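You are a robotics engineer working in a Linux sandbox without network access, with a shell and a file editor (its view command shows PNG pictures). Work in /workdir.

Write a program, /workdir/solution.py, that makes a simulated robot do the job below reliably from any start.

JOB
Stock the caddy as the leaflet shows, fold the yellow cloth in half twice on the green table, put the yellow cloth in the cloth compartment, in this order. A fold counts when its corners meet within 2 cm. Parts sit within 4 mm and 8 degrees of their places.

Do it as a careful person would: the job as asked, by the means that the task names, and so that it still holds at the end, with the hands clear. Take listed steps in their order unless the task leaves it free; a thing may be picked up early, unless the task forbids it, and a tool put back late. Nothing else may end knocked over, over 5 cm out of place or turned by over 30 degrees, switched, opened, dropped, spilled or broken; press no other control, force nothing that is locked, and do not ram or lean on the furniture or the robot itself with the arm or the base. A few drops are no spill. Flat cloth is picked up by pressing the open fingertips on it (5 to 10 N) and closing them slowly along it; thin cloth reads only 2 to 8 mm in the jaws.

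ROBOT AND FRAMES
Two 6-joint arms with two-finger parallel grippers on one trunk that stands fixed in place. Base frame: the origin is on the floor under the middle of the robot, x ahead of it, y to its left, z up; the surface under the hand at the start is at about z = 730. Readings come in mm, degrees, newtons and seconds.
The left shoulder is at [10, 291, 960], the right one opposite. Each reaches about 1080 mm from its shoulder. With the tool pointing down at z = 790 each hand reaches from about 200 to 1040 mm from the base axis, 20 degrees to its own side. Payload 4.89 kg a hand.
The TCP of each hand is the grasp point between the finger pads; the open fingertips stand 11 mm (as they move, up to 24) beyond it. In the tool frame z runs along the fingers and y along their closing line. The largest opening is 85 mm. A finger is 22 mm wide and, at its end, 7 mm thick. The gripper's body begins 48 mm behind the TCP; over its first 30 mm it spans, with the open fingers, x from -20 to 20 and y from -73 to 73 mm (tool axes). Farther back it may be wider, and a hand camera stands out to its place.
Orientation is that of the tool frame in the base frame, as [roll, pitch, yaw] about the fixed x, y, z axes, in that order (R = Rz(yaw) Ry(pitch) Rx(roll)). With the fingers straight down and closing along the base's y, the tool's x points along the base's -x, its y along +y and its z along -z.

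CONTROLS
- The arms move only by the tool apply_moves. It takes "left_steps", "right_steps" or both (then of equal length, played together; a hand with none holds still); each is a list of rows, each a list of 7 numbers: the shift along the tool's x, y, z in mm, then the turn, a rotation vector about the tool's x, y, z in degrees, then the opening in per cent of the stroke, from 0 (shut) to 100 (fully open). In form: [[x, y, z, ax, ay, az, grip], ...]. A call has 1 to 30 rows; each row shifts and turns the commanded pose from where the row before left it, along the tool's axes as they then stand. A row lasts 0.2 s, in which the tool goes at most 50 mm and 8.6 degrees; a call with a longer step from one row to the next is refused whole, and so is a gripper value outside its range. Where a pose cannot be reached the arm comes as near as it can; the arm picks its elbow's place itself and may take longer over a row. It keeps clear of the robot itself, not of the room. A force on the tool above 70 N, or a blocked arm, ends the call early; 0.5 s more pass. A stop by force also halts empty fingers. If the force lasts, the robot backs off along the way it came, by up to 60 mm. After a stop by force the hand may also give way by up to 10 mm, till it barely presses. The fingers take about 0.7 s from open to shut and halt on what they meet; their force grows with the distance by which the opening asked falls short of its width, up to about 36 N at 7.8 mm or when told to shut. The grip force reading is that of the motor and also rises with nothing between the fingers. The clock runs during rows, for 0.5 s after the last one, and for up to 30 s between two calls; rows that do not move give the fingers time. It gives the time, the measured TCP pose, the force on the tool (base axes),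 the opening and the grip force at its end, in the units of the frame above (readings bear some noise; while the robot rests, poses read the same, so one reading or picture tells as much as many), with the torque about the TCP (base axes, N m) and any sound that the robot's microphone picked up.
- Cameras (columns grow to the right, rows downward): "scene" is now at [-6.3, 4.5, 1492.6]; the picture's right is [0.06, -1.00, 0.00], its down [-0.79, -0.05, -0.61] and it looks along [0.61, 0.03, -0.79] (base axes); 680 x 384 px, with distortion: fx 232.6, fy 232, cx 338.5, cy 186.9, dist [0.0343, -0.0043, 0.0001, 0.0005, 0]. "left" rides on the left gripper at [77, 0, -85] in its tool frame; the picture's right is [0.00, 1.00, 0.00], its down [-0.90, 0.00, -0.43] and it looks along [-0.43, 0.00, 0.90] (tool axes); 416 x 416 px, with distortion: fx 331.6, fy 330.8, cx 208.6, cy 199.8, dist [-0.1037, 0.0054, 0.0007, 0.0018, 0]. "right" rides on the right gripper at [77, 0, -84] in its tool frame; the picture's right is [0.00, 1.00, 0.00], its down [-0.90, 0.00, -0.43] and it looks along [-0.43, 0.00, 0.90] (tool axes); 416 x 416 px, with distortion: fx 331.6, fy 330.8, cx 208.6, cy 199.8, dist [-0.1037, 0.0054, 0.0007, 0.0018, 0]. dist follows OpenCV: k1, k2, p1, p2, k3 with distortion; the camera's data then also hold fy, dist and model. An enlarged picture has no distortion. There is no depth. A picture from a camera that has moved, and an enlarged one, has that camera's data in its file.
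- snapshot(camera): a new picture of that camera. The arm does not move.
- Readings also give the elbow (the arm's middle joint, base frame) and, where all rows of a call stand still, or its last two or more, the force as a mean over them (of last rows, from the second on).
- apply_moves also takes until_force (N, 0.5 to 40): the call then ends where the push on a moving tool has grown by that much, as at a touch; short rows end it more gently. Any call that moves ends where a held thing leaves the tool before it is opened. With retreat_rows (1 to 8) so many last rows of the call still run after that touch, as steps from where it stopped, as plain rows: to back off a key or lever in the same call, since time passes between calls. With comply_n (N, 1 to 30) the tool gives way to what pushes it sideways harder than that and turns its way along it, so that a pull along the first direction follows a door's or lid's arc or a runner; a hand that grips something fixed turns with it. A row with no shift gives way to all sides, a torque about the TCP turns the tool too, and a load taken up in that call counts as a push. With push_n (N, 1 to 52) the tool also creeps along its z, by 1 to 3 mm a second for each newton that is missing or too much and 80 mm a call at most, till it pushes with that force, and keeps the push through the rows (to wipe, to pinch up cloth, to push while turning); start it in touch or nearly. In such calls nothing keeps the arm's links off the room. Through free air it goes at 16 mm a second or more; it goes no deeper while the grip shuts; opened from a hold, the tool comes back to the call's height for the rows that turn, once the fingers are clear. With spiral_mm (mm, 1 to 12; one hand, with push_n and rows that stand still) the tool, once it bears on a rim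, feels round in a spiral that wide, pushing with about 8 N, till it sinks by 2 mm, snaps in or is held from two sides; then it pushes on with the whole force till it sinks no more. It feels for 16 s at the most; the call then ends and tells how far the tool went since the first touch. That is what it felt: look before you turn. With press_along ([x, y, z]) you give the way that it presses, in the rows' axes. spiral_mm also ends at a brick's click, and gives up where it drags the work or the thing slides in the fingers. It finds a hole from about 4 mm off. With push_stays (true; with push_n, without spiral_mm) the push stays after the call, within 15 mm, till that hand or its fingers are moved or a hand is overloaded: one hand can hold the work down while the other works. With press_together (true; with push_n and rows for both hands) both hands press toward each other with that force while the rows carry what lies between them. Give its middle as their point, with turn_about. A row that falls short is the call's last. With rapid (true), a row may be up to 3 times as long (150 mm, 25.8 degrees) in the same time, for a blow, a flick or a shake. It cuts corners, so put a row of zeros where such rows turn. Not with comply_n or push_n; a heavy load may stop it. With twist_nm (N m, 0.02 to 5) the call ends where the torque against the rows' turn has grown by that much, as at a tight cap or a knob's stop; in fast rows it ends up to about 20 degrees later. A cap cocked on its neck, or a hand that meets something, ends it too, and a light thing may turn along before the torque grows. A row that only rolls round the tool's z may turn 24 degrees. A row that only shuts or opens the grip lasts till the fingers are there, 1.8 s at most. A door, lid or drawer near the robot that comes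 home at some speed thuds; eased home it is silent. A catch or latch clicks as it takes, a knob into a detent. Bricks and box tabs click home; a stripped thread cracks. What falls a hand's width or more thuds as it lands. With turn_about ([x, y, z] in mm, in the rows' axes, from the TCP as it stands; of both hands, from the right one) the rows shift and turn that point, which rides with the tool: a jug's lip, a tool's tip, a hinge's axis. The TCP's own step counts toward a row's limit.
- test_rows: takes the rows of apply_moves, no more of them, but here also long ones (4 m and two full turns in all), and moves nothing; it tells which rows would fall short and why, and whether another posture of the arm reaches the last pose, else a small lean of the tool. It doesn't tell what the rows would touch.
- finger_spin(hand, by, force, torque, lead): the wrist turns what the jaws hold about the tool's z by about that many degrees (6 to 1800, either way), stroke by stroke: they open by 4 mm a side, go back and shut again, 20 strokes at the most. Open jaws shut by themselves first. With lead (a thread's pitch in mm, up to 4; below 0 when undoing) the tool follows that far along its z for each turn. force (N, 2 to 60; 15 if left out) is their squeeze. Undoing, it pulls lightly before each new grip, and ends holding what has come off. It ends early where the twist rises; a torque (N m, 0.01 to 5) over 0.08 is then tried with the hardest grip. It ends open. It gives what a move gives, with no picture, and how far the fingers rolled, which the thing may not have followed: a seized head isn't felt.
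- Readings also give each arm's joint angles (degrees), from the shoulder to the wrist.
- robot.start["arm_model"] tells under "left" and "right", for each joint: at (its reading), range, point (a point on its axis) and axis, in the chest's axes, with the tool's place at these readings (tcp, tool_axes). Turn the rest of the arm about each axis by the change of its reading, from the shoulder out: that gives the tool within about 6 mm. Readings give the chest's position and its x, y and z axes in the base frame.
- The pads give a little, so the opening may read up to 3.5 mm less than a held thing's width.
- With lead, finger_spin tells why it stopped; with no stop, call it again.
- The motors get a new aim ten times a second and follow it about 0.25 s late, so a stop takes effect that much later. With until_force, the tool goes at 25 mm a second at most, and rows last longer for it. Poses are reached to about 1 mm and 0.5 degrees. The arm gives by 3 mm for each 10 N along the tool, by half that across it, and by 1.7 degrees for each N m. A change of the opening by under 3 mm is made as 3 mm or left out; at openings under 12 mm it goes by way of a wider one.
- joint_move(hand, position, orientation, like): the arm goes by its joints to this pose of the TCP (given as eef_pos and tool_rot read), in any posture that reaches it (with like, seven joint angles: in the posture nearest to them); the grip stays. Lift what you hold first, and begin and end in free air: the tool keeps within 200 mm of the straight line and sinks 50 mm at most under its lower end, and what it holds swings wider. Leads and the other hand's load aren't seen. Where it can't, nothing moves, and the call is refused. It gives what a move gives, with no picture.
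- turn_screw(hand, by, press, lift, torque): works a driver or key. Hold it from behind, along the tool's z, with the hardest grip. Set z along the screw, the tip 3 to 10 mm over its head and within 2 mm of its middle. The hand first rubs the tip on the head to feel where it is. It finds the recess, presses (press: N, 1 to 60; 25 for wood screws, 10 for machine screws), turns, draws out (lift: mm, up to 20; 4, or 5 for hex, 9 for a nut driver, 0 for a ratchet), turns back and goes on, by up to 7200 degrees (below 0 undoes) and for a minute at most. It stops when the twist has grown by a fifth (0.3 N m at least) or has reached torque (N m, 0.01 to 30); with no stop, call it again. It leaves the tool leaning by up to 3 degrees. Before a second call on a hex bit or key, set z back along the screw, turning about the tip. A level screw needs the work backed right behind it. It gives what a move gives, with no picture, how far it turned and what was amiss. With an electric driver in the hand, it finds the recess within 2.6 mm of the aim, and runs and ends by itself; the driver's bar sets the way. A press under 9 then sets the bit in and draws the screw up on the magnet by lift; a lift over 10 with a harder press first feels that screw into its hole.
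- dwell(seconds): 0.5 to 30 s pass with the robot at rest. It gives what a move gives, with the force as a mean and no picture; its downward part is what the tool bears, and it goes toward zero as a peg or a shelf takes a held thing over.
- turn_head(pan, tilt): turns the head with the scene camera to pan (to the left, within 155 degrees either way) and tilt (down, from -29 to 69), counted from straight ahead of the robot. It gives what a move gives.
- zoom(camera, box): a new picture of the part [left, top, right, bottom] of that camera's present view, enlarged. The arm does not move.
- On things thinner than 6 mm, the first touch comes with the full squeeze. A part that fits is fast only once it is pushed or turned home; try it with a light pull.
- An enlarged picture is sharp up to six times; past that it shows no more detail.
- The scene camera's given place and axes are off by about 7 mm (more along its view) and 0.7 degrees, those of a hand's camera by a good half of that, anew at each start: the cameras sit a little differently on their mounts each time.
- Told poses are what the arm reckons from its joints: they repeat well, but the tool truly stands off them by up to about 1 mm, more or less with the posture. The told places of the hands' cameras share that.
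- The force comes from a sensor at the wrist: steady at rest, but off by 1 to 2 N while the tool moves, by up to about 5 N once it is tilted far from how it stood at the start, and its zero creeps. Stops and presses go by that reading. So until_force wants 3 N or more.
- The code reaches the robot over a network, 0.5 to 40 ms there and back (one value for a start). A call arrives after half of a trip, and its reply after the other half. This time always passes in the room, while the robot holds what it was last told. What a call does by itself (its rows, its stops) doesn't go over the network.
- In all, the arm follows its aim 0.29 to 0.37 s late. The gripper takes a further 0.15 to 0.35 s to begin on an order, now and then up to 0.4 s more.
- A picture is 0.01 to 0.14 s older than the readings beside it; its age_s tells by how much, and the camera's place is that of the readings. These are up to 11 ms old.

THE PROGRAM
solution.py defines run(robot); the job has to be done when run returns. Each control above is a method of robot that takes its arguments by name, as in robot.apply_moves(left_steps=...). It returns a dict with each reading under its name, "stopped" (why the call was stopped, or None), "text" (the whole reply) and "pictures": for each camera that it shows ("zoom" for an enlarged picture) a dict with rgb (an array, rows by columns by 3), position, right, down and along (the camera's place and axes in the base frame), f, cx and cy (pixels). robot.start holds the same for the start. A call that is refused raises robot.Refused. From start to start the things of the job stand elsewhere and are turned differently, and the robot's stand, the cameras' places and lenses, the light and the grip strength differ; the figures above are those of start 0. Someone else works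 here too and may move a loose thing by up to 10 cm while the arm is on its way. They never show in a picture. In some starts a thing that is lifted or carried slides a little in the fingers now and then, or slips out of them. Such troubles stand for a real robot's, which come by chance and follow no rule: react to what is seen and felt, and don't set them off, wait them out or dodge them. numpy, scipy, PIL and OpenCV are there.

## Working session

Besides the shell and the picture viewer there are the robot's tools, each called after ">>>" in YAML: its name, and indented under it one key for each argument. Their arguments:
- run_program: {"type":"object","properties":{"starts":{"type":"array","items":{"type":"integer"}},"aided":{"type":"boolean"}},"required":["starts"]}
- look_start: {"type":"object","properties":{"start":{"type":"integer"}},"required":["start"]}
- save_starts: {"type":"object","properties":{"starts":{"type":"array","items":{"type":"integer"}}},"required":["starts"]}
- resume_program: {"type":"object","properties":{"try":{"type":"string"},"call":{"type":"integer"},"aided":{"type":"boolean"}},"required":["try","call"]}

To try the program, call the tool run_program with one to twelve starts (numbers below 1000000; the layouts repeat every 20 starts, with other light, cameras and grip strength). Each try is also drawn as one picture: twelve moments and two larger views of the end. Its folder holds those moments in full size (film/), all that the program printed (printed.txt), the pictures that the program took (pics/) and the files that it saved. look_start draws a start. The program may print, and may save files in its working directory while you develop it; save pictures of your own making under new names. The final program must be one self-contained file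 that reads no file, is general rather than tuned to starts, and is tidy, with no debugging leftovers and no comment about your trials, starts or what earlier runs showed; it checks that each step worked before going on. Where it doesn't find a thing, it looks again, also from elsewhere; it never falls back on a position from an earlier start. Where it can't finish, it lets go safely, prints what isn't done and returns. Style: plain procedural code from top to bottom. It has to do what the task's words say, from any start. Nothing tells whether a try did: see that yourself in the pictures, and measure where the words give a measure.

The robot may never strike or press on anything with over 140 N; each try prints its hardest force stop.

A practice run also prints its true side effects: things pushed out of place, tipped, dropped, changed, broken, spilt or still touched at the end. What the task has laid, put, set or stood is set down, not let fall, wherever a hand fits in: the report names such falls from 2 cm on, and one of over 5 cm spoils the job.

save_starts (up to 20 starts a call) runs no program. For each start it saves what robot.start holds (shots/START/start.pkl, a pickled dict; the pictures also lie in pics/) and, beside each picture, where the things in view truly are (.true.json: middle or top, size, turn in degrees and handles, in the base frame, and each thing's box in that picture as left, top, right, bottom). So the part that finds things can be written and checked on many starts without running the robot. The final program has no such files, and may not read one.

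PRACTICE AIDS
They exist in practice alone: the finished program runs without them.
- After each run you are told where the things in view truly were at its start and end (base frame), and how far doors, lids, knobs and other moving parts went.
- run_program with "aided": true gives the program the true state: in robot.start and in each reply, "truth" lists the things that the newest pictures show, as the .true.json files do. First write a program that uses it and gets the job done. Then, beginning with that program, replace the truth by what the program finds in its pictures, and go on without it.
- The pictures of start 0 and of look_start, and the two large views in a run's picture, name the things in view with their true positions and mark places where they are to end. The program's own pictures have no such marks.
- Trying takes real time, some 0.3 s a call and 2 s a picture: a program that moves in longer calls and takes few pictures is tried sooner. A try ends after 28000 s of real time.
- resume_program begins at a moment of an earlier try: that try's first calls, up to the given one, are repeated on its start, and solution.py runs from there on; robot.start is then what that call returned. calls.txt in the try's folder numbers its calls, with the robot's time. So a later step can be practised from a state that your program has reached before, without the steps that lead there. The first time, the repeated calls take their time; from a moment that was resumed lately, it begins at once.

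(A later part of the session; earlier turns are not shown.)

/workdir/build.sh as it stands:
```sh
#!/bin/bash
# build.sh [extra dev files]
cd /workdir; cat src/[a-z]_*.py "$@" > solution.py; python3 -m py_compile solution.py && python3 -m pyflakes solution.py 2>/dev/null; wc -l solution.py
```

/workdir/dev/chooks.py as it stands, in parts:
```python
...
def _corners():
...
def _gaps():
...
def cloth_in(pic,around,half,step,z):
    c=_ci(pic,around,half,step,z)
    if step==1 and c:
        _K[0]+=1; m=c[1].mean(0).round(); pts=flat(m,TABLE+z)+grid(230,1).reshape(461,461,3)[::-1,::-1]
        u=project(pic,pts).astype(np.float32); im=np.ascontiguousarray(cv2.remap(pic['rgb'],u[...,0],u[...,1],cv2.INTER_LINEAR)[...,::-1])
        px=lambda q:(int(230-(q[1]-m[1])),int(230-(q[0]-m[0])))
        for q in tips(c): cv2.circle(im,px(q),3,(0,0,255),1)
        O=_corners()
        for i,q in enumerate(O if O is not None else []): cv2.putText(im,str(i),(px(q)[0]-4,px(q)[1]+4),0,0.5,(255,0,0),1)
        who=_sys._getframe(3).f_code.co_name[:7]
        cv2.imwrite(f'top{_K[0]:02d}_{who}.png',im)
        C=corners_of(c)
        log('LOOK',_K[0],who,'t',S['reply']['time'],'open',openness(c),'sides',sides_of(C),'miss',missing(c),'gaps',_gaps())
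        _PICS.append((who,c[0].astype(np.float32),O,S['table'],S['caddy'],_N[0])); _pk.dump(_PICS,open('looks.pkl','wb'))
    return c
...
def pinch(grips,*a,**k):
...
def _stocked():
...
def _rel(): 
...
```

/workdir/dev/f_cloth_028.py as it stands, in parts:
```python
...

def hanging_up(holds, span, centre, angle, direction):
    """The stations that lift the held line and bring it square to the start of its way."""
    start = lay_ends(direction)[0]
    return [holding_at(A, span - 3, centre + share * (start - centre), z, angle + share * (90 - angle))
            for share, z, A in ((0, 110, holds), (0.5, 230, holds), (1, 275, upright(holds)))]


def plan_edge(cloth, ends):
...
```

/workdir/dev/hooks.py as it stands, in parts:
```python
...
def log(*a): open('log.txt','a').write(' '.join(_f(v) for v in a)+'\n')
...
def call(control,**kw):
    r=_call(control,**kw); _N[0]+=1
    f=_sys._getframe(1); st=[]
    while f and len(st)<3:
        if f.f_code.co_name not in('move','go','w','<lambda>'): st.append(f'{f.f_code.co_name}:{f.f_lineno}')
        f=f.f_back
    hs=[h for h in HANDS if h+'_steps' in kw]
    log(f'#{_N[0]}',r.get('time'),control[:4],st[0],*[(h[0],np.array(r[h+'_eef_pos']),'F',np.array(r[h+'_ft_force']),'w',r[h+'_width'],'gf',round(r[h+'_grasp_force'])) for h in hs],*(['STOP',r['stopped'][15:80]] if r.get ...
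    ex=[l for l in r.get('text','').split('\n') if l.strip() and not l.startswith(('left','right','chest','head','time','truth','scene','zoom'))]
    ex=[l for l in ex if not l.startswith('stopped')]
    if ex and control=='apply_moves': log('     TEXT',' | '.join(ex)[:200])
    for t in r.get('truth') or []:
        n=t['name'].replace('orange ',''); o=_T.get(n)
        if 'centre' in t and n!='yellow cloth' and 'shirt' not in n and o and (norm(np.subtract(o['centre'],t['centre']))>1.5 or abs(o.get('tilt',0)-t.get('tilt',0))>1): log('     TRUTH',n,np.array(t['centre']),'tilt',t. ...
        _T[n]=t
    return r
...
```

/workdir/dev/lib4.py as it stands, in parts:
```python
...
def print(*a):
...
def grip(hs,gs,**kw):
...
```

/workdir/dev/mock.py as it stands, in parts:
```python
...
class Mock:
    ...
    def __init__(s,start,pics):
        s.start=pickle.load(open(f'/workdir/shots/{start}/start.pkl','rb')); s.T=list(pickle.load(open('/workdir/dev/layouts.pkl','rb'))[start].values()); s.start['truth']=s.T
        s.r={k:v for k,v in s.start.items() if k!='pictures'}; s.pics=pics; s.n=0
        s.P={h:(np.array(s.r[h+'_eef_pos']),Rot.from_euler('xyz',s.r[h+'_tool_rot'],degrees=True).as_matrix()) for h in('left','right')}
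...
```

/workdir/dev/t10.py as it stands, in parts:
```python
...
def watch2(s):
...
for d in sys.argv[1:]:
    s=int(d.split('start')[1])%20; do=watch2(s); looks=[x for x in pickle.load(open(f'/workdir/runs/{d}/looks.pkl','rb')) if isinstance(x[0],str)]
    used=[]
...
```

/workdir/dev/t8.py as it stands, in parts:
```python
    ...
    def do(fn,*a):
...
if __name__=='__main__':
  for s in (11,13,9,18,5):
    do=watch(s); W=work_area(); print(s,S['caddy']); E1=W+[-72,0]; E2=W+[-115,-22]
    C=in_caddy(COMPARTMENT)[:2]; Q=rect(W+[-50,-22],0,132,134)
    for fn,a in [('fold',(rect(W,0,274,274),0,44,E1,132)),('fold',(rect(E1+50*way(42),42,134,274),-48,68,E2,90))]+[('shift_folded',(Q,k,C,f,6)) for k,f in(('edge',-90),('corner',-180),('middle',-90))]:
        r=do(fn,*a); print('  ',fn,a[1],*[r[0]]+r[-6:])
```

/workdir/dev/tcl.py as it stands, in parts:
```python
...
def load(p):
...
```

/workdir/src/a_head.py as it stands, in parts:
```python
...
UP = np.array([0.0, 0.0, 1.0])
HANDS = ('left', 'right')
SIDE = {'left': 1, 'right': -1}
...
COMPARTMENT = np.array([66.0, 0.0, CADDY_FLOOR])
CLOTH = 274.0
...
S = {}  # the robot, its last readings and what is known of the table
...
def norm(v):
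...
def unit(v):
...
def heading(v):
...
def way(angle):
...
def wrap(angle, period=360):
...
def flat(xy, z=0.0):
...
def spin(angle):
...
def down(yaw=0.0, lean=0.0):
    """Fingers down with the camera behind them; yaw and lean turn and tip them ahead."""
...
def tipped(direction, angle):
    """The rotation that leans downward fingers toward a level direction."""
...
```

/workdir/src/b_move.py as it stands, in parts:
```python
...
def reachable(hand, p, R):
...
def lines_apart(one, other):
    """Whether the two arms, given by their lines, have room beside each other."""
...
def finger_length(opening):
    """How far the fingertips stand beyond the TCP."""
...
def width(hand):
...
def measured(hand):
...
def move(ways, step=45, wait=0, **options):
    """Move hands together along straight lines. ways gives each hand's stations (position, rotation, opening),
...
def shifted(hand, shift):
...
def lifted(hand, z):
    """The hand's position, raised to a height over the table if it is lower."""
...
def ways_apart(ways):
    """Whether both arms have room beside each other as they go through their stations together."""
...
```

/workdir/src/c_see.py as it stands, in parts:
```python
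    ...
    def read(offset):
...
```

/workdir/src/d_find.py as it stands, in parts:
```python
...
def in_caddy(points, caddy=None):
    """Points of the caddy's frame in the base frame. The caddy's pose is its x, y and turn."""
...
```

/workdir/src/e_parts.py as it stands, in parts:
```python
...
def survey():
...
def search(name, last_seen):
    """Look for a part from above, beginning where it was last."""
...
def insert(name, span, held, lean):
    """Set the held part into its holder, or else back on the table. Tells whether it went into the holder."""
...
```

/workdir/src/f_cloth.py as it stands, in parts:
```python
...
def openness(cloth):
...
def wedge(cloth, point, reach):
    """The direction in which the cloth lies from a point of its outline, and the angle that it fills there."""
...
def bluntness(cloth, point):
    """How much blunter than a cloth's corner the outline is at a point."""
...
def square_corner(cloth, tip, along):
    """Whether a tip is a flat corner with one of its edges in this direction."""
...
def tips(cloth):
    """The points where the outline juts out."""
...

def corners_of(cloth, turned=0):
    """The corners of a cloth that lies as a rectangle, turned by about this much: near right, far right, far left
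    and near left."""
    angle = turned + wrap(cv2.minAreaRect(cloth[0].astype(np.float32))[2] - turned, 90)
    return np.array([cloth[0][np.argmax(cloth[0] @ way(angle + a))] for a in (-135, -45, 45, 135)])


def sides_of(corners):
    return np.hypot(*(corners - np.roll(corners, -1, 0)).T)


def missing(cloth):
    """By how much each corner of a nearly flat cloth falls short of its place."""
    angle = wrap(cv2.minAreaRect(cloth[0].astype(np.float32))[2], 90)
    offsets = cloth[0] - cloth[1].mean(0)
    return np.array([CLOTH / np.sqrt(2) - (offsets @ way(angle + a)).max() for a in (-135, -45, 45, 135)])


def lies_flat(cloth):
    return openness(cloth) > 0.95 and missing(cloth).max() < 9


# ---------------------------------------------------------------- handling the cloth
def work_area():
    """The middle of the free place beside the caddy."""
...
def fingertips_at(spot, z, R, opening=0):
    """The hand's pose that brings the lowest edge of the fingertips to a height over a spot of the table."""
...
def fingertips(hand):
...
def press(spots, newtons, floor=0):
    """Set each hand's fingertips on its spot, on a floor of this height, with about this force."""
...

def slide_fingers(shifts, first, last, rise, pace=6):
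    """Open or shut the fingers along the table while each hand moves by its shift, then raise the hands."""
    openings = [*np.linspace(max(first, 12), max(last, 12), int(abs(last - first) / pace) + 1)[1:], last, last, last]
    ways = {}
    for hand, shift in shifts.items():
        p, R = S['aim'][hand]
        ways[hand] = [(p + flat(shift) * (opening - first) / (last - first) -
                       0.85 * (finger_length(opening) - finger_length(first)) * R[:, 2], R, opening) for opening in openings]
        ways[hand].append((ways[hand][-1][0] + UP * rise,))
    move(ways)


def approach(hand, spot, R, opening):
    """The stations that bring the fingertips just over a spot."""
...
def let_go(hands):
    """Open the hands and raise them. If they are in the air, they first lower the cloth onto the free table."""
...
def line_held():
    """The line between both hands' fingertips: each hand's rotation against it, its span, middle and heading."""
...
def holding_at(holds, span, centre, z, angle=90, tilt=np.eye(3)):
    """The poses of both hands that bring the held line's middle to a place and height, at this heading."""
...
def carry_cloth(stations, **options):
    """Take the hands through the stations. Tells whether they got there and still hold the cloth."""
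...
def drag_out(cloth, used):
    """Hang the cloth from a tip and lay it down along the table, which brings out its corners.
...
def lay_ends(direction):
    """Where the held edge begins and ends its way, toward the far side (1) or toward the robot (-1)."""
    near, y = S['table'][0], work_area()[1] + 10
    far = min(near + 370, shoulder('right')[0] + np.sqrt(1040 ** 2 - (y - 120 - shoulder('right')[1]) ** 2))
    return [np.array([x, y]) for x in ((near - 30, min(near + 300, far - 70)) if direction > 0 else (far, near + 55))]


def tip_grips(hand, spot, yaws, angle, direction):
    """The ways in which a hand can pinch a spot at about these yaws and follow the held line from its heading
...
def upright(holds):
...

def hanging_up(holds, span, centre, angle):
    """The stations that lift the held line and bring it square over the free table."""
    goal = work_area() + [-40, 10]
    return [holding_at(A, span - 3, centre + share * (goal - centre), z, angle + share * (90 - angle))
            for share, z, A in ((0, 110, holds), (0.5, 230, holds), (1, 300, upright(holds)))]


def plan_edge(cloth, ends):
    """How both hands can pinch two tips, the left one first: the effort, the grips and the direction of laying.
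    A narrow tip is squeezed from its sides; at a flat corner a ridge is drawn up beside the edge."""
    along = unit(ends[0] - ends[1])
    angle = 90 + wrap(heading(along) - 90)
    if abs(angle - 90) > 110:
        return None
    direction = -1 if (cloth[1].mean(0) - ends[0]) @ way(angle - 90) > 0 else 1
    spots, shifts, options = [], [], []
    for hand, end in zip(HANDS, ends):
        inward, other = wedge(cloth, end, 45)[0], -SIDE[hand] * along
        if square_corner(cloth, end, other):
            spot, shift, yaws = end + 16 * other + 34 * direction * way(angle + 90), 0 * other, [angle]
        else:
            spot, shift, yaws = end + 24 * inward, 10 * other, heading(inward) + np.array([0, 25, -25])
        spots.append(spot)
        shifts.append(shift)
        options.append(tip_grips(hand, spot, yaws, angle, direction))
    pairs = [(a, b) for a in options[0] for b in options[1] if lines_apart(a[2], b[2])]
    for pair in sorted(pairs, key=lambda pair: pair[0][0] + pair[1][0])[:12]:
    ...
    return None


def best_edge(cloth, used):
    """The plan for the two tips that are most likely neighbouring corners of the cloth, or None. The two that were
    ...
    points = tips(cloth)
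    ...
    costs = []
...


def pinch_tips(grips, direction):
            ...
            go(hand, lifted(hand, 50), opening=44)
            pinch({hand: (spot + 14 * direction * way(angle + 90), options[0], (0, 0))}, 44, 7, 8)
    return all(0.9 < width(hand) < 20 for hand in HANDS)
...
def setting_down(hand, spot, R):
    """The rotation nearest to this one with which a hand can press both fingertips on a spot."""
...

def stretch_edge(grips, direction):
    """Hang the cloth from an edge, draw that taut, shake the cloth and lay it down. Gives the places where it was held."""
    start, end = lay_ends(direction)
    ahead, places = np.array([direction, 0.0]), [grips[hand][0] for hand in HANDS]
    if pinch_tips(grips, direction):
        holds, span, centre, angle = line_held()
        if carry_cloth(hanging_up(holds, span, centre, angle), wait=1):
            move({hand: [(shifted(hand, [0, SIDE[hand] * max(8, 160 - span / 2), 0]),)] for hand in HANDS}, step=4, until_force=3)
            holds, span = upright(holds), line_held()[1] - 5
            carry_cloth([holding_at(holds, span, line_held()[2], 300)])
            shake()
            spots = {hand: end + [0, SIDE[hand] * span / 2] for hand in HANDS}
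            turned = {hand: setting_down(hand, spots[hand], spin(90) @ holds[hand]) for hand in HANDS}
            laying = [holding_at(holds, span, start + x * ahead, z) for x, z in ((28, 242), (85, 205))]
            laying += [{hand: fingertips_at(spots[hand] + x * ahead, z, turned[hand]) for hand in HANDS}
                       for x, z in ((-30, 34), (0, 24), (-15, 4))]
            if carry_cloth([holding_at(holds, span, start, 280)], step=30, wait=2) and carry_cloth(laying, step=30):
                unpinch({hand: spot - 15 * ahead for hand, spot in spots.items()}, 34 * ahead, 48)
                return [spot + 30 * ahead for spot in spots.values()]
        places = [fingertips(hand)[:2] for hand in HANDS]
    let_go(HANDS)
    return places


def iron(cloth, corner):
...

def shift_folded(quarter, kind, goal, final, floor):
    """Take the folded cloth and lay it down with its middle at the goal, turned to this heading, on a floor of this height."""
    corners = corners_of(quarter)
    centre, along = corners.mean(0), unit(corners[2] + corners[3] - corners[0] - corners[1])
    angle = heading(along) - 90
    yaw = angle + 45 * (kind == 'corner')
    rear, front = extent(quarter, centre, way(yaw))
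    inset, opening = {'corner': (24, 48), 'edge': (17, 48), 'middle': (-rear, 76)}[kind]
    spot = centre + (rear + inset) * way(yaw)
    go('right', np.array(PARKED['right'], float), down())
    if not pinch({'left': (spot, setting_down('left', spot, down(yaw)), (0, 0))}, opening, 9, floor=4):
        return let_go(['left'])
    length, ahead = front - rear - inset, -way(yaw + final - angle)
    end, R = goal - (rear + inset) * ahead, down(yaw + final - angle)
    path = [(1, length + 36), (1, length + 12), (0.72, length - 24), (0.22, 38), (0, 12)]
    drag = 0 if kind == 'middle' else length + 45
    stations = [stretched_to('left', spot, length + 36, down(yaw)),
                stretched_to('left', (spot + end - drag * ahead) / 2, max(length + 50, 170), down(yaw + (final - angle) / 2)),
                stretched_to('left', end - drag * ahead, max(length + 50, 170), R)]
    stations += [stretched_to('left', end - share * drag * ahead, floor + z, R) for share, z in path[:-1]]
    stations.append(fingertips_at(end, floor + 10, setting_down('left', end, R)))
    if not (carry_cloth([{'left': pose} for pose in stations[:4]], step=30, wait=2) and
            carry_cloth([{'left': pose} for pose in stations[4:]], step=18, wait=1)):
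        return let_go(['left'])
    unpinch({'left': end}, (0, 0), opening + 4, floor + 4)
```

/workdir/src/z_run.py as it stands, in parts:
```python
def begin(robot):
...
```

View /workdir/pics/m.png

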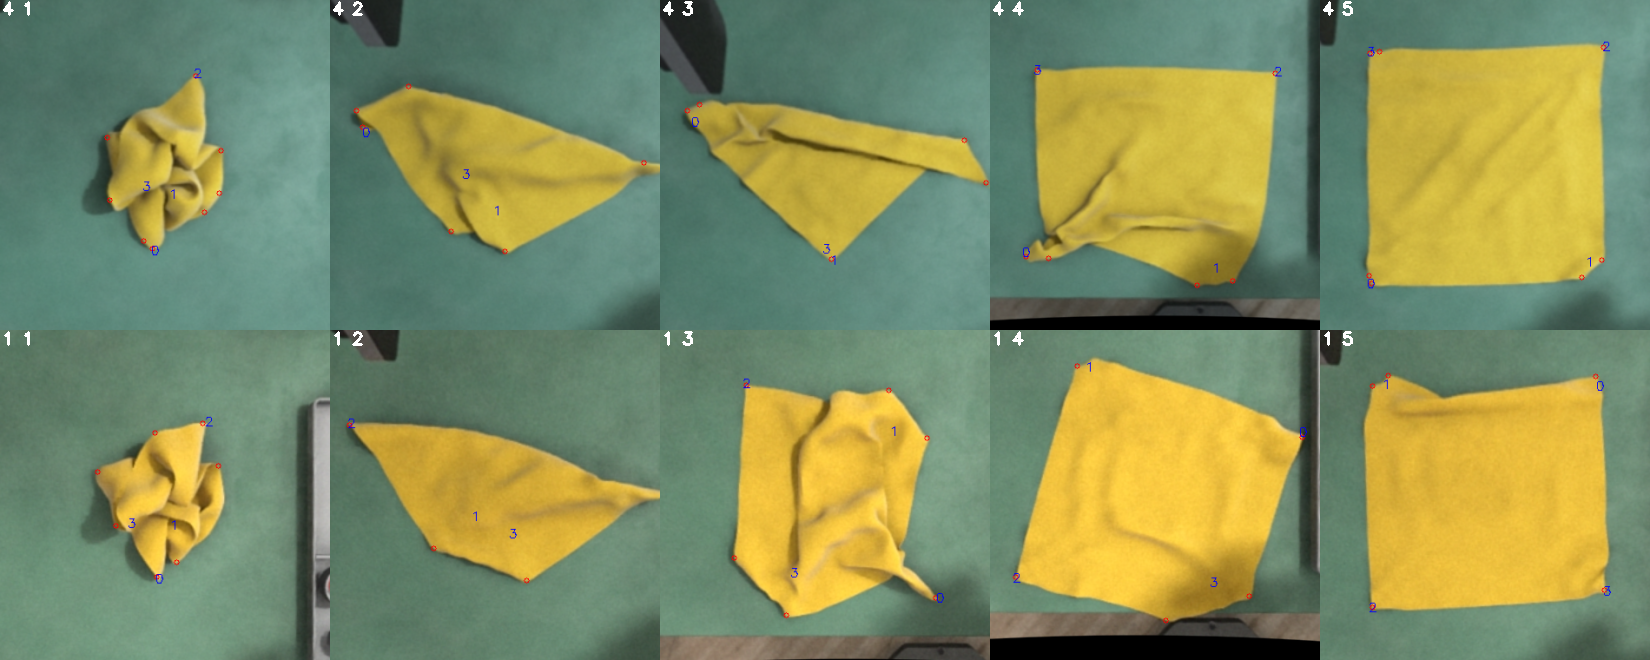

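```bash
cd /workdir; cp src/f_cloth.py dev/f_cloth_029.py; cat > dev/ed.py <<'EOF'
import re
class Ed:
    def __init__(s,f='/workdir/src/f_cloth.py'): s.f=f; s.s=open(f).read()
    def sub(s,name,new):
        m=re.search(r'^def '+name+r'\(.*?(?=^def |^# ----|^@cache|\Z)',s.s,re.S|re.M); assert m,name
        s.s=s.s[:m.start()]+(new.strip('\n')+'\n\n\n' if new else '')+s.s[m.end():]
    def rep(s,a,b):
        assert s.s.count(a)==1,(s.s.count(a),a); s.s=s.s.replace(a,b)
    def save(s): open(s.f,'w').write(re.sub(r'\n{4,}','\n\n\n',s.s).rstrip('\n')+'\n')
EOF
python3 - <<'EOF'
import sys; sys.path.insert(0,'/workdir/dev'); from ed import Ed
e=Ed()
for n in('missing','lies_flat','iron','smooth','shake','extent'): e.sub(n,'')
e.sub('corners_of','''
def corners_of(cloth, turned=0):
    """Where the sides of a four-sided cloth meet that lies turned by about this much: near right, far right,
    far left and near left."""
    angle = turned + wrap(cv2.minAreaRect(cloth[0].astype(np.float32))[2] - turned, 90)
    ends, lines = [cloth[0][np.argmax(cloth[0] @ way(angle + a))] for a in (-135, -45, 45, 135)], []
    for a, b in zip(ends, ends[1:] + ends[:1]):
        length = max(norm(b - a), 1)
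        share, off = ((cloth[0] - a) @ way(heading(b - a) + square) / length for square in (0, 90))
        side = (abs(share - 0.5) < 0.4) & (abs(off) < 0.2)
        slope, start = np.polyfit(share[side], off[side], 1) if side.sum() > 20 else (0, 0)
        normal = way(heading(b - a) + 90 + np.degrees(slope))
        lines.append([*normal, normal @ (a + start * length * normal)])
    return np.array([np.linalg.lstsq(pair[:, :2], pair[:, 2], rcond=None)[0] for pair in np.stack([np.roll(lines, 1, 0), lines], 1)])
''')
e.sub('sides_of','''
def sides_of(corners):
    """The lengths of the right, the far, the left and the near side."""
    return np.hypot(*(corners - np.roll(corners, -1, 0)).T)


def missing(cloth, corners):
    """By how much the outline falls short of each corner."""
    return np.array([((corner - cloth[0]) @ unit(corner - corners.mean(0))).min() for corner in corners])


def four_sided(cloth):
    corners = corners_of(cloth)
    return openness(cloth) > 0.68 and 185 < sides_of(corners).min() and sides_of(corners).max() < 300
''')
e.sub('slide_fingers','''
def slide_fingers(shifts, first, last, rise, pace=6):
    """Open or shut the fingers along the table while each hand moves by its shift, then raise the hands.
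    They ease off where they are nearly shut."""
    openings = [*np.linspace(first, max(last, 12), int(abs(last - first) / pace) + 1)[1:], last, last, last]
    ways = {}
    for hand, shift in shifts.items():
        p, R = S['aim'][hand]
        ways[hand] = [(p + flat(shift) * (opening - first) / (last - first) + UP * np.interp(opening, (12, 24), (2, 0)) -
                       0.85 * (finger_length(opening) - finger_length(first)) * R[:, 2], R, opening) for opening in openings]
        ways[hand].append((ways[hand][-1][0] + UP * rise,))
    move(ways)
''')
e.sub('unpinch','''
def unpinch(spots, ahead, wipe, floor=0):
    """Let the ridges go and draw them flat: one finger stays behind each, while the other slides ahead."""
    move({hand: [(shifted(hand, UP * 4 - 6 * flat(ahead)), None, 32), (None,), (None,)] for hand in spots})
    if wipe:
        press({hand: spot - 6 * ahead for hand, spot in spots.items()}, 6, floor)
        slide_fingers({hand: 25 * ahead for hand in spots}, 32, 82, 90, 8)
    else:
        move({hand: [(lifted(hand, 120),)] for hand in spots})
''')
e.rep("min(near + 300, far - 70)) if direction > 0 else (far, near + 55))]","min(near + 295, far - 65)) if direction > 0 else (far, near + 62))]")
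e.sub('plan_edge','''
def plan_edge(cloth, ends, insets):
    """How both hands can pinch an edge near its ends, the left one first: the effort, the grips and the direction
    of laying. Given an inset, a ridge is drawn up that far from the end; else the tip is squeezed from its sides."""
    along = unit(ends[0] - ends[1])
    angle = 90 + wrap(heading(along) - 90)
    if abs(angle - 90) > 110:
        return None
    direction = -1 if (cloth[1].mean(0) - ends[0]) @ way(angle - 90) > 0 else 1
    spots, shifts, options = [], [], []
    for hand, end, inset in zip(HANDS, ends, insets):
        other = -SIDE[hand] * along
        if inset:
            spot, shift, yaws = end + inset * other + 44 * direction * way(angle + 90), 0 * other, [angle]
        else:
            inward = wedge(cloth, end, 45)[0]
            spot, shift, yaws = end + 26 * inward, 10 * other, heading(inward) + np.array([0, 25, -25])
        spots.append(spot)
        shifts.append(shift)
        options.append(tip_grips(hand, spot, yaws, angle, direction))
    pairs = [(a, b) for a in options[0] for b in options[1] if lines_apart(a[2], b[2])]
    for pair in sorted(pairs, key=lambda pair: pair[0][0] + pair[1][0])[:12]:
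        grips = {hand: (spot, grip[1], shift) for hand, spot, grip, shift in zip(HANDS, spots, pair, shifts)}
        holds = {hand: spin(-angle) @ grip[1] for hand, grip in grips.items()}
        lift = hanging_up(holds, norm(spots[0] - spots[1]) - 20, np.mean(spots, 0), angle, direction)
        if ways_apart({hand: approach(hand, *grips[hand][:2], 42) + [station[hand] for station in lift] for hand in HANDS}):
            return pair[0][0] + pair[1][0] + abs(angle - 90) / 200, grips, direction
    return None
''')
e.sub('hanging_up','''
def hanging_up(holds, span, centre, angle, direction):
    """The stations that lift the held line and bring it square to the start of its way."""
    start = lay_ends(direction)[0]
    return [holding_at(A, span - 3, centre + share * (start - centre), z, angle + share * (90 - angle))
            for share, z, A in ((0, 110, holds), (0.5, 230, holds), (1, 275, upright(holds)))]
''')
e.sub('best_edge','''
def sides_to_hold(cloth, used):
    """The sides of a nearly open cloth, each with its drawbacks, its ends and how far from these to pinch it."""
    corners = corners_of(cloth)
    cuts = missing(cloth, corners)
    held = np.array([any(norm(corner - spot) < 85 for spot in used) for corner in corners])
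    for pair in ([i, (i + step) % 4] for i in range(4) for step in (1, -1)):
        short = max(0, 264 - norm(corners[pair[0]] - corners[pair[1]]))
        yield short / 15 + np.maximum(0, cuts[pair] - 5).sum() / 20 + 1.2 * held[pair].sum(), corners[pair], np.clip(2 * cuts[pair] + 14, 30, 60)


def tips_to_hold(cloth, used):
    """The same for the pairs of tips that may be neighbouring corners. They are never the two that were held last."""
    points = tips(cloth)
    blunt = [bluntness(cloth, point) for point in points]
    held = [int(np.argmin([norm(point - spot) for point in points])) for spot in used if points]
    for i, j in ((i, j) for i, a in enumerate(points) for j, b in enumerate(points) if 180 < norm(a - b) < 335):
        length, along = norm(points[i] - points[j]), unit(points[j] - points[i])
        across = (cloth[0] - points[i]) @ way(heading(along) + 90)
        overhang = -(across * np.sign(across.mean())).min()
        cost = blunt[i] + blunt[j] + max(0, 266 - length) / 20 + max(0, length - 280) / 25 + max(0, overhang - 10) / 12
        if len(held) != 1:
            cost += (0, 0.6, np.inf)[sum(any(norm(points[k] - spot) < 70 for spot in used) for k in (i, j))]
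        elif held[0] in (i, j):
            cost += 2 * (length > max(290, np.hypot(*(cloth[0] - points[held[0]]).T).max() - 10)) - blunt[held[0]]
        else:
            cost += 3
        yield cost, (points[i], points[j]), [30 * square_corner(cloth, points[k], way) for k, way in ((i, along), (j, -along))]


def best_edge(cloth, used):
    """The grips and the direction with which the cloth is best hung up and laid down anew, or None."""
    best = (8 if len(used) == 1 or openness(cloth) > 0.48 else 3, None)
    edges = sides_to_hold(cloth, used) if four_sided(cloth) else tips_to_hold(cloth, used)
    for cost, ends, insets in sorted(edges, key=lambda edge: edge[0]):
        plan = cost < best[0] and plan_edge(cloth, ends, insets)
        if plan and cost + plan[0] < best[0]:
            best = (cost + plan[0], plan[1:])
    return best[1]
'''.replace("points[k], way) for k, way in","points[k], toward) for k, toward in"))
e.rep("spot + 14 * direction * way(angle + 90)","spot + 20 * direction * way(angle + 90)")
e.sub('stretch_edge','''
def stretch_edge(grips, direction):
    """Hang the cloth from an edge, draw that taut and lay the cloth down. Gives the places where it was held."""
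    start, end = lay_ends(direction)
    ahead, places = np.array([direction, 0.0]), [grips[hand][0] for hand in HANDS]
    ridges = not all(np.any(grip[2]) for grip in grips.values())
    end = end if ridges else end + 25 * ahead
    if pinch_tips(grips, direction):
        holds, span, centre, angle = line_held()
        if carry_cloth(hanging_up(holds, span, centre, angle, direction), wait=1):
            move({hand: [(shifted(hand, [0, SIDE[hand] * max(8, 155 - span / 2), 0]),)] for hand in HANDS}, step=4, until_force=3)
            holds, span = upright(holds), line_held()[1] - 5
            spots = {hand: end + [0, SIDE[hand] * span / 2] for hand in HANDS}
            turned = {hand: setting_down(hand, spots[hand], spin(90) @ holds[hand]) for hand in HANDS}
            laying = [holding_at(holds, span, start + x * ahead, z) for x, z in ((28, 242), (85, 200))]
            laying += [{hand: fingertips_at(spots[hand] + x * ahead, z, turned[hand]) for hand in HANDS}
                       for x, z in (((-30, 40), (0, 30), (-8, 14), (-18, 4)) if ridges else ((-30, 22), (0, 4)))]
            if carry_cloth(laying, step=30):
                unpinch({hand: spot - 18 * ahead for hand, spot in spots.items()}, ahead, ridges and S['wipe'])
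                return list(spots.values())
        places = [fingertips(hand)[:2] for hand in HANDS]
    let_go(HANDS)
    return places
''')
e.sub('spread','''
def middle_line(cloth, used):
    """The right and the left end of the middle line of a cloth that lies flat, but for a pleat where it was held.
    None if it doesn't."""
    corners = corners_of(cloth)
    sides = sides_of(corners)
    if len(used) < 2 or not four_sided(cloth) or missing(cloth, corners).max() > 7 or sides[1::2].min() < 260 or sides.min() < 215:
        return None
    near, far = corners[[0, 3]], corners[[1, 2]]
    free, held = (near, far) if np.mean(used, 0)[0] > corners[:, 0].mean() else (far, near)
    return [a + unit(b - a) * max(norm(b - a), CLOTH - 3) / 2 for a, b in zip(free, held)]


def spread(cloth):
    """Work the cloth until it lies flat, and give the ends of its middle line."""
    used, best, idle = [], 0, 0
    for attempt in range(30):
        best, idle = max(best, openness(cloth)), 0 if openness(cloth) > best + 0.04 else idle + 1
        plan = idle < 3 + 3 * (best > 0.75) and best_edge(cloth, used)
        if plan:
            used = stretch_edge(*plan)
        else:
            used, best = drag_out(cloth, used), 0
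        cloth = look_at_cloth(work_area())
        line = middle_line(cloth, used)
        if line:
            return line
    raise RuntimeError("the yellow cloth didn't come to lie flat")
''')
e.sub('facing','''
def facing(hand, spots, angle, close):
    """The rotation with which a hand holds a ridge of this heading at its own end of it, at each of these spots.
    Where the hands are close together, the right one leans aside, with its camera outward."""
    aside = close and hand == 'right'
    for lean in range(28 if aside else 0, 41, 6):
        R = down(angle, lean) if aside else down(angle - 180, lean * SIDE[hand])
        if all(reachable(hand, *fingertips_at(spot, 0, R)) for spot in spots):
            break
    return R
''')
e.sub('fold','''
def fold(line, opening, end, final):
    """Lift the cloth by its middle line and lay it down doubled, with the crease toward the robot.
    end and final are where the crease is to lie and its heading."""
    along, close = unit(line[1] - line[0]), norm(line[1] - line[0]) < 200
    spots = {'left': line[1] - (26 if close else 16) * along, 'right': line[0] + (8 if close else 16) * along}
    if not pinch({hand: (spot, facing(hand, [spot], heading(along), close), (0, 0)) for hand, spot in spots.items()}, opening, 9):
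        return let_go(HANDS)
    holds, span, centre, angle = line_held()
    length, ahead = CLOTH / 2 - opening / 2 - 1, way(final + 90)
    path = [(1, length + 26, 0), (0.72, length - 14, 0), (0.22, 38, 21), (0, 12, 35)]
    stations = [holding_at(holds, span - 3, end - share * (length + 47) * ahead, z, final, tipped(-ahead, lean))
                for share, z, lean in path]
    if not (carry_cloth([holding_at(holds, span - 3, centre, 150, angle), stations[0]], step=30, wait=2) and
            carry_cloth(stations[1:], step=S['pace'], wait=1)):
        return let_go(HANDS)
    off = flat(ahead) * (opening / 2 + 14)
    move({hand: [(shifted(hand, UP * 4), None, 16), (None,), (None,), (shifted(hand, off + UP * 24),),
                 (shifted(hand, off + UP * 120),)] for hand in HANDS}, step=20)
''')
e.sub('shift_folded','''
def shift_folded(quarter, kind, goal, final, floor):
    """Take the folded cloth by a ridge beside its crease and lay it down with its middle at the goal."""
    corners = corners_of(quarter)
    along = unit(corners[3] - corners[0])
    inward, ahead = way(heading(along) - 90), way(final + 90)
    inset, opening, shift = {'plow': (17, 44, 22), 'top': (32, 44, 0), 'flap': (50, 52, 0)}[kind]
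    line = [corners[a] + inset * unit(corners[b] - corners[a]) for a, b in ((0, 1), (3, 2))]
    spots = {'left': line[1] - 26 * along, 'right': line[0] + 8 * along}
    length = sides_of(corners)[::2].mean() - inset - opening / 2
    end = goal - 9 * way(final) + (length - 66) * ahead
    ends = {hand: end + SIDE[hand] * 50 * way(final) for hand in HANDS}
    grips = {hand: (spot, facing(hand, [spot, ends[hand]], heading(along), True), shift * inward) for hand, spot in spots.items()}
    if not pinch(grips, opening, 9, floor=3):
        return let_go(HANDS)
    holds, span, centre, angle = line_held()
    path = [(length + 32, length + 36), (0.72 * (length + 32), length - 8), (24, 32), (0, 26 if kind == 'flap' else 9)] + [(8, 16), (18, 9)] * (kind == 'flap')
    stations = [holding_at(holds, span - 3, end - back * ahead, floor + z, final) for back, z in path]
    lift = [holding_at(holds, span - 3, centre + 30 * inward, 70, angle), holding_at(holds, span - 3, centre + 70 * inward, 150, angle),
            holding_at(holds, span - 3, end - path[0][0] * ahead, 150, final)]
    if not (carry_cloth(lift + stations[:1], step=30, wait=2) and carry_cloth(stations[1:], step=S['pace'], wait=1)):
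        return let_go(HANDS)
    unpinch({hand: end - 18 * ahead + SIDE[hand] * span / 2 * way(final) for hand in HANDS}, ahead, kind == 'flap', floor + 4)
''')
e.save()
h=open('/workdir/dev/chooks.py').read().replace("missing(c)","missing(c,C)").replace("C=corners_of(c)","C=corners_of(c,-48 if abs(openness(c)-.5)<.06 and S.get('flat') else 0)")
open('/workdir/dev/chooks.py','w').write(h)
EOF
cat > dev/r_flat.py <<'EOF'
_lac=look_at_cloth
def _capped(*a):
    if S['reply']['time']>500 and not S.get('flat'): raise RuntimeError('dev cap')
    return _lac(*a)
look_at_cloth=_capped
_call2=call
def call(control,**kw):
    r=_call2(control,**kw); f=_sys._getframe(2).f_code.co_name
    if control=='apply_moves' and f not in('press','look_down','go') and _corners() is not None:
        log('TRACE',_N[0],r['time'],f,*[measured(h)[0]+measured(h)[1][:,2]*24 for h in HANDS],*_corners(),*[width(h) for h in HANDS])
    return r
_pe=pinch_tips
def pinch_tips(g,d): log('NOTE edge',d,['ridge' if norm(x[2])<1 else 'tip' for x in g.values()]); return _pe(g,d)
def _folds(cloth):
    S['flat']=False; line=spread(cloth); S['flat']=True; log('FLAT',S['reply']['time'],_gaps(),*line); W=work_area()
    fold(line,44,W+[-72,0],132); strip=look_at_cloth(W,4); log('FOLD1',S['reply']['time'],_gaps())
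    C=corners_of(strip,-48); fold([C[:2].mean(0),C[2:].mean(0)],68,W+[-115,-22],90); quarter=look_at_cloth(W,8); log('FOLD2',S['reply']['time'],_gaps(),_rel())
    return quarter
def run(robot):
    begin(robot); survey(); _stocked(); v=int(robot.start['left_eef_pos'][0]*10)%12; S['wipe']=v%2; S['pace']=(18,40)[v//2%2]; log('NOTE variant',v,'wipe',S['wipe'],'pace',S['pace'])
    kinds=[('plow','top','flap')[(v+i)%3] for i in range(3)]; W=work_area()
    try:
        quarter=_folds(look_at_cloth())
        shift_folded(quarter,kinds[0],W+[-45,-22],90,0); quarter=look_at_cloth(W,8); log('FOLD3',kinds[0],S['reply']['time'],_gaps(),_rel())
        if S['reply']['time']<390: S['pace']=58-S['pace']; quarter=_folds(quarter)
    except RuntimeError as e: log('NOTE',e); return
    k=kinds[1]; shift_folded(quarter,k,in_caddy(COMPARTMENT+[4,0,0])[:2],S['caddy'][2]+90,6); look_at_cloth(in_caddy(COMPARTMENT)[:2],14)
    log('STOW',k,S['reply']['time'],_gaps(),_rel(),_corners().mean(0)-in_caddy(COMPARTMENT))
EOF
sed -i "s/if f.f_code.co_name not in('move','go','w','<lambda>')/if f.f_code.co_name not in('move','go','w','<lambda>','call')/" dev/hooks.py
python3 - <<'EOF'
s=open('/workdir/dev/t8.py').read()
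s=s[:s.index("    for fn,a in")]+'''    S['pace']=18; m2=E1+45*way(42)
    for fn,a in [('fold',([W+[47,-127],W+[47,147]],44,E1,132)),('fold',([m2-67*way(42),m2+67*way(42)],68,E2,90))]+[('shift_folded',(Q,k,C,90,6)) for k in('plow','top','flap')]:
        r=do(fn,*a); print('  ',fn,a[1],*[r[0]]+r[-6:])
'''
open('/workdir/dev/t8.py','w').write(s.replace("(11,13,9,18,5)","(11,13,9)"))
s=open('/workdir/dev/t10.py').read().replace("N=[]","N=[]; from tcl import S as _S").replace("do=watch2(s);","do=watch2(s); S['wipe']=1;")
open('/workdir/dev/t10.py','w').write(s)
EOF
./build.sh dev/hooks.py dev/chooks.py dev/r_flat.py; cd dev; python3 t8.py; python3 t10.py 029_start0 029_start13 029_start11 | tail -20; python3 - <<'EOF'
import pickle
print([(s,int(pickle.load(open(f'/workdir/shots/{s}/start.pkl','rb'))['left_eef_pos'][0]*10)%12) for s in range(20)])
EOF
```

```text
1670 solution.py
11 [553. -40.   0.]
   fold 44 (237, 673, 127, 72) (237, 652, 127, 70) (237, 651, 127, 70) (237, 652, 127, 70) (225, 792, 127, 79) (239, 786, 88, 27) (239, 509, 88, 26)
   fold 68 (144, 603, 141, 89) (144, 561, 141, 96) (145, 561, 141, 96) (145, 560, 141, 96) (137, 596, 141, 73) (145, 587, 88, 14) (145, 449, 87, 23)
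   shift_folded plow (146, 595, 87, 29) (146, 495, 87, 15) (146, 508, 87, 7) (144, 696, 87, 2) (144, 682, 83, -9) (144, 576, 81, -9) (144, 589, 81, 30)
   shift_folded top (146, 595, 87, 14) (146, 504, 87, 14) (146, 504, 87, 14) (144, 696, 87, 6) (144, 677, 83, -9) (144, 588, 82, -9) (144, 601, 82, 30)
   shift_folded flap (145, 597, 87, -1) (136, 620, 82, -11) (136, 619, 81, -11) (136, 619, 81, -11) (136, 619, 81, -11) (136, 619, 81, -11) (132, 615, 81, -11)
13 [753.  10.   0.]
   fold 44 (269, 794, 119, 52) (269, 788, 119, 46) (269, 787, 119, 46) (269, 787, 119, 46) (266, 826, 119, 56) (266, 818, 80, -8) (266, 688, 77, -8)
   fold 68 (139, 753, 144, 101) (139, 715, 144, 96) (140, 714, 144, 96) (141, 714, 144, 96) (137, 781, 144, 73) (145, 772, 94, 14) (145, 598, 95, 23)
   shift_folded plow (146, 745, 93, 29) (146, 669, 93, 15) (146, 685, 93, 7) (144, 797, 93, 2) (144, 789, 81, -9) (144, 720, 79, -9) (144, 730, 79, 30)
   shift_folded top (146, 746, 93, 14) (146, 680, 93, 14) (146, 680, 93, 14) (144, 797, 93, 6) (144, 794, 81, -9) (144, 734, 79, -9) (144, 744, 79, 30)
   shift_folded flap (145, 747, 93, -1) (136, 770, 80, -11) (136, 769, 79, -11) (136, 769, 79, -11) (136, 769, 79, -11) (136, 769, 79, -11) (132, 765, 79, -11)
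9 [ 753. -140.    0.]
   fold 44 (242, 785, 113, 72) (242, 742, 113, 70) (242, 741, 113, 70) (242, 742, 113, 70) (228, 789, 113, 79) (229, 791, 76, 27) (228, 585, 74, 26)
   fold 68 (145, 786, 131, 101) (145, 601, 131, 96) (145, 601, 131, 96) (145, 600, 131, 96) (137, 699, 131, 73) (145, 688, 80, 14) (145, 485, 77, 23)
   shift_folded plow (146, 778, 78, 29) (146, 572, 78, 15) (146, 590, 79, 7) (144, 793, 92, 2) (144, 794, 92, -9) (144, 799, 92, -9) (144, 808, 92, 30)
   shift_folded top (146, 779, 79, 14) (146, 585, 79, 14) (146, 585, 79, 14) (144, 793, 92, 6) (148, 795, 92, -9) (148, 797, 92, -9) (148, 806, 92, 30)
   shift_folded flap (159, 776, 84, -1) (148, 796, 91, -11) (148, 795, 91, -11) (148, 795, 91, -11) (148, 795, 91, -11) (148, 795, 91, -11) (140, 792, 91, -11)
start13 3 edge +1 ang 24 | clear 0 slide_fingers:1232/5of11 right caddy [ 85. 146.  13.] cam 138
dt [0.  0.3 0.1 0.1 0.1 0.1 0.1 0.1 0.1 0.1 0.  0.3 0.4 0.1 0.1 0.1 0.1 0.1
 0.1 0.  0.2 0.5 0.3 0.4 0.  0.3 0.6 0.1 0.1] ang [None, 100, 95, 90, 92, 91, 91, 92, 88, 89, None, 99, 24, 82, 92, 83, 80, 89, None, None, 106, 177, 92, 165, None, 97, 35, 87, 94]
[(0, 9), (1, 0), (2, 11), (3, 10), (4, 0), (5, 0), (6, 3), (7, 1), (8, 11), (9, 9), (10, 9), (11, 2), (12, 3), (13, 3), (14, 8), (15, 0), (16, 7), (17, 8), (18, 0), (19, 7)]
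```

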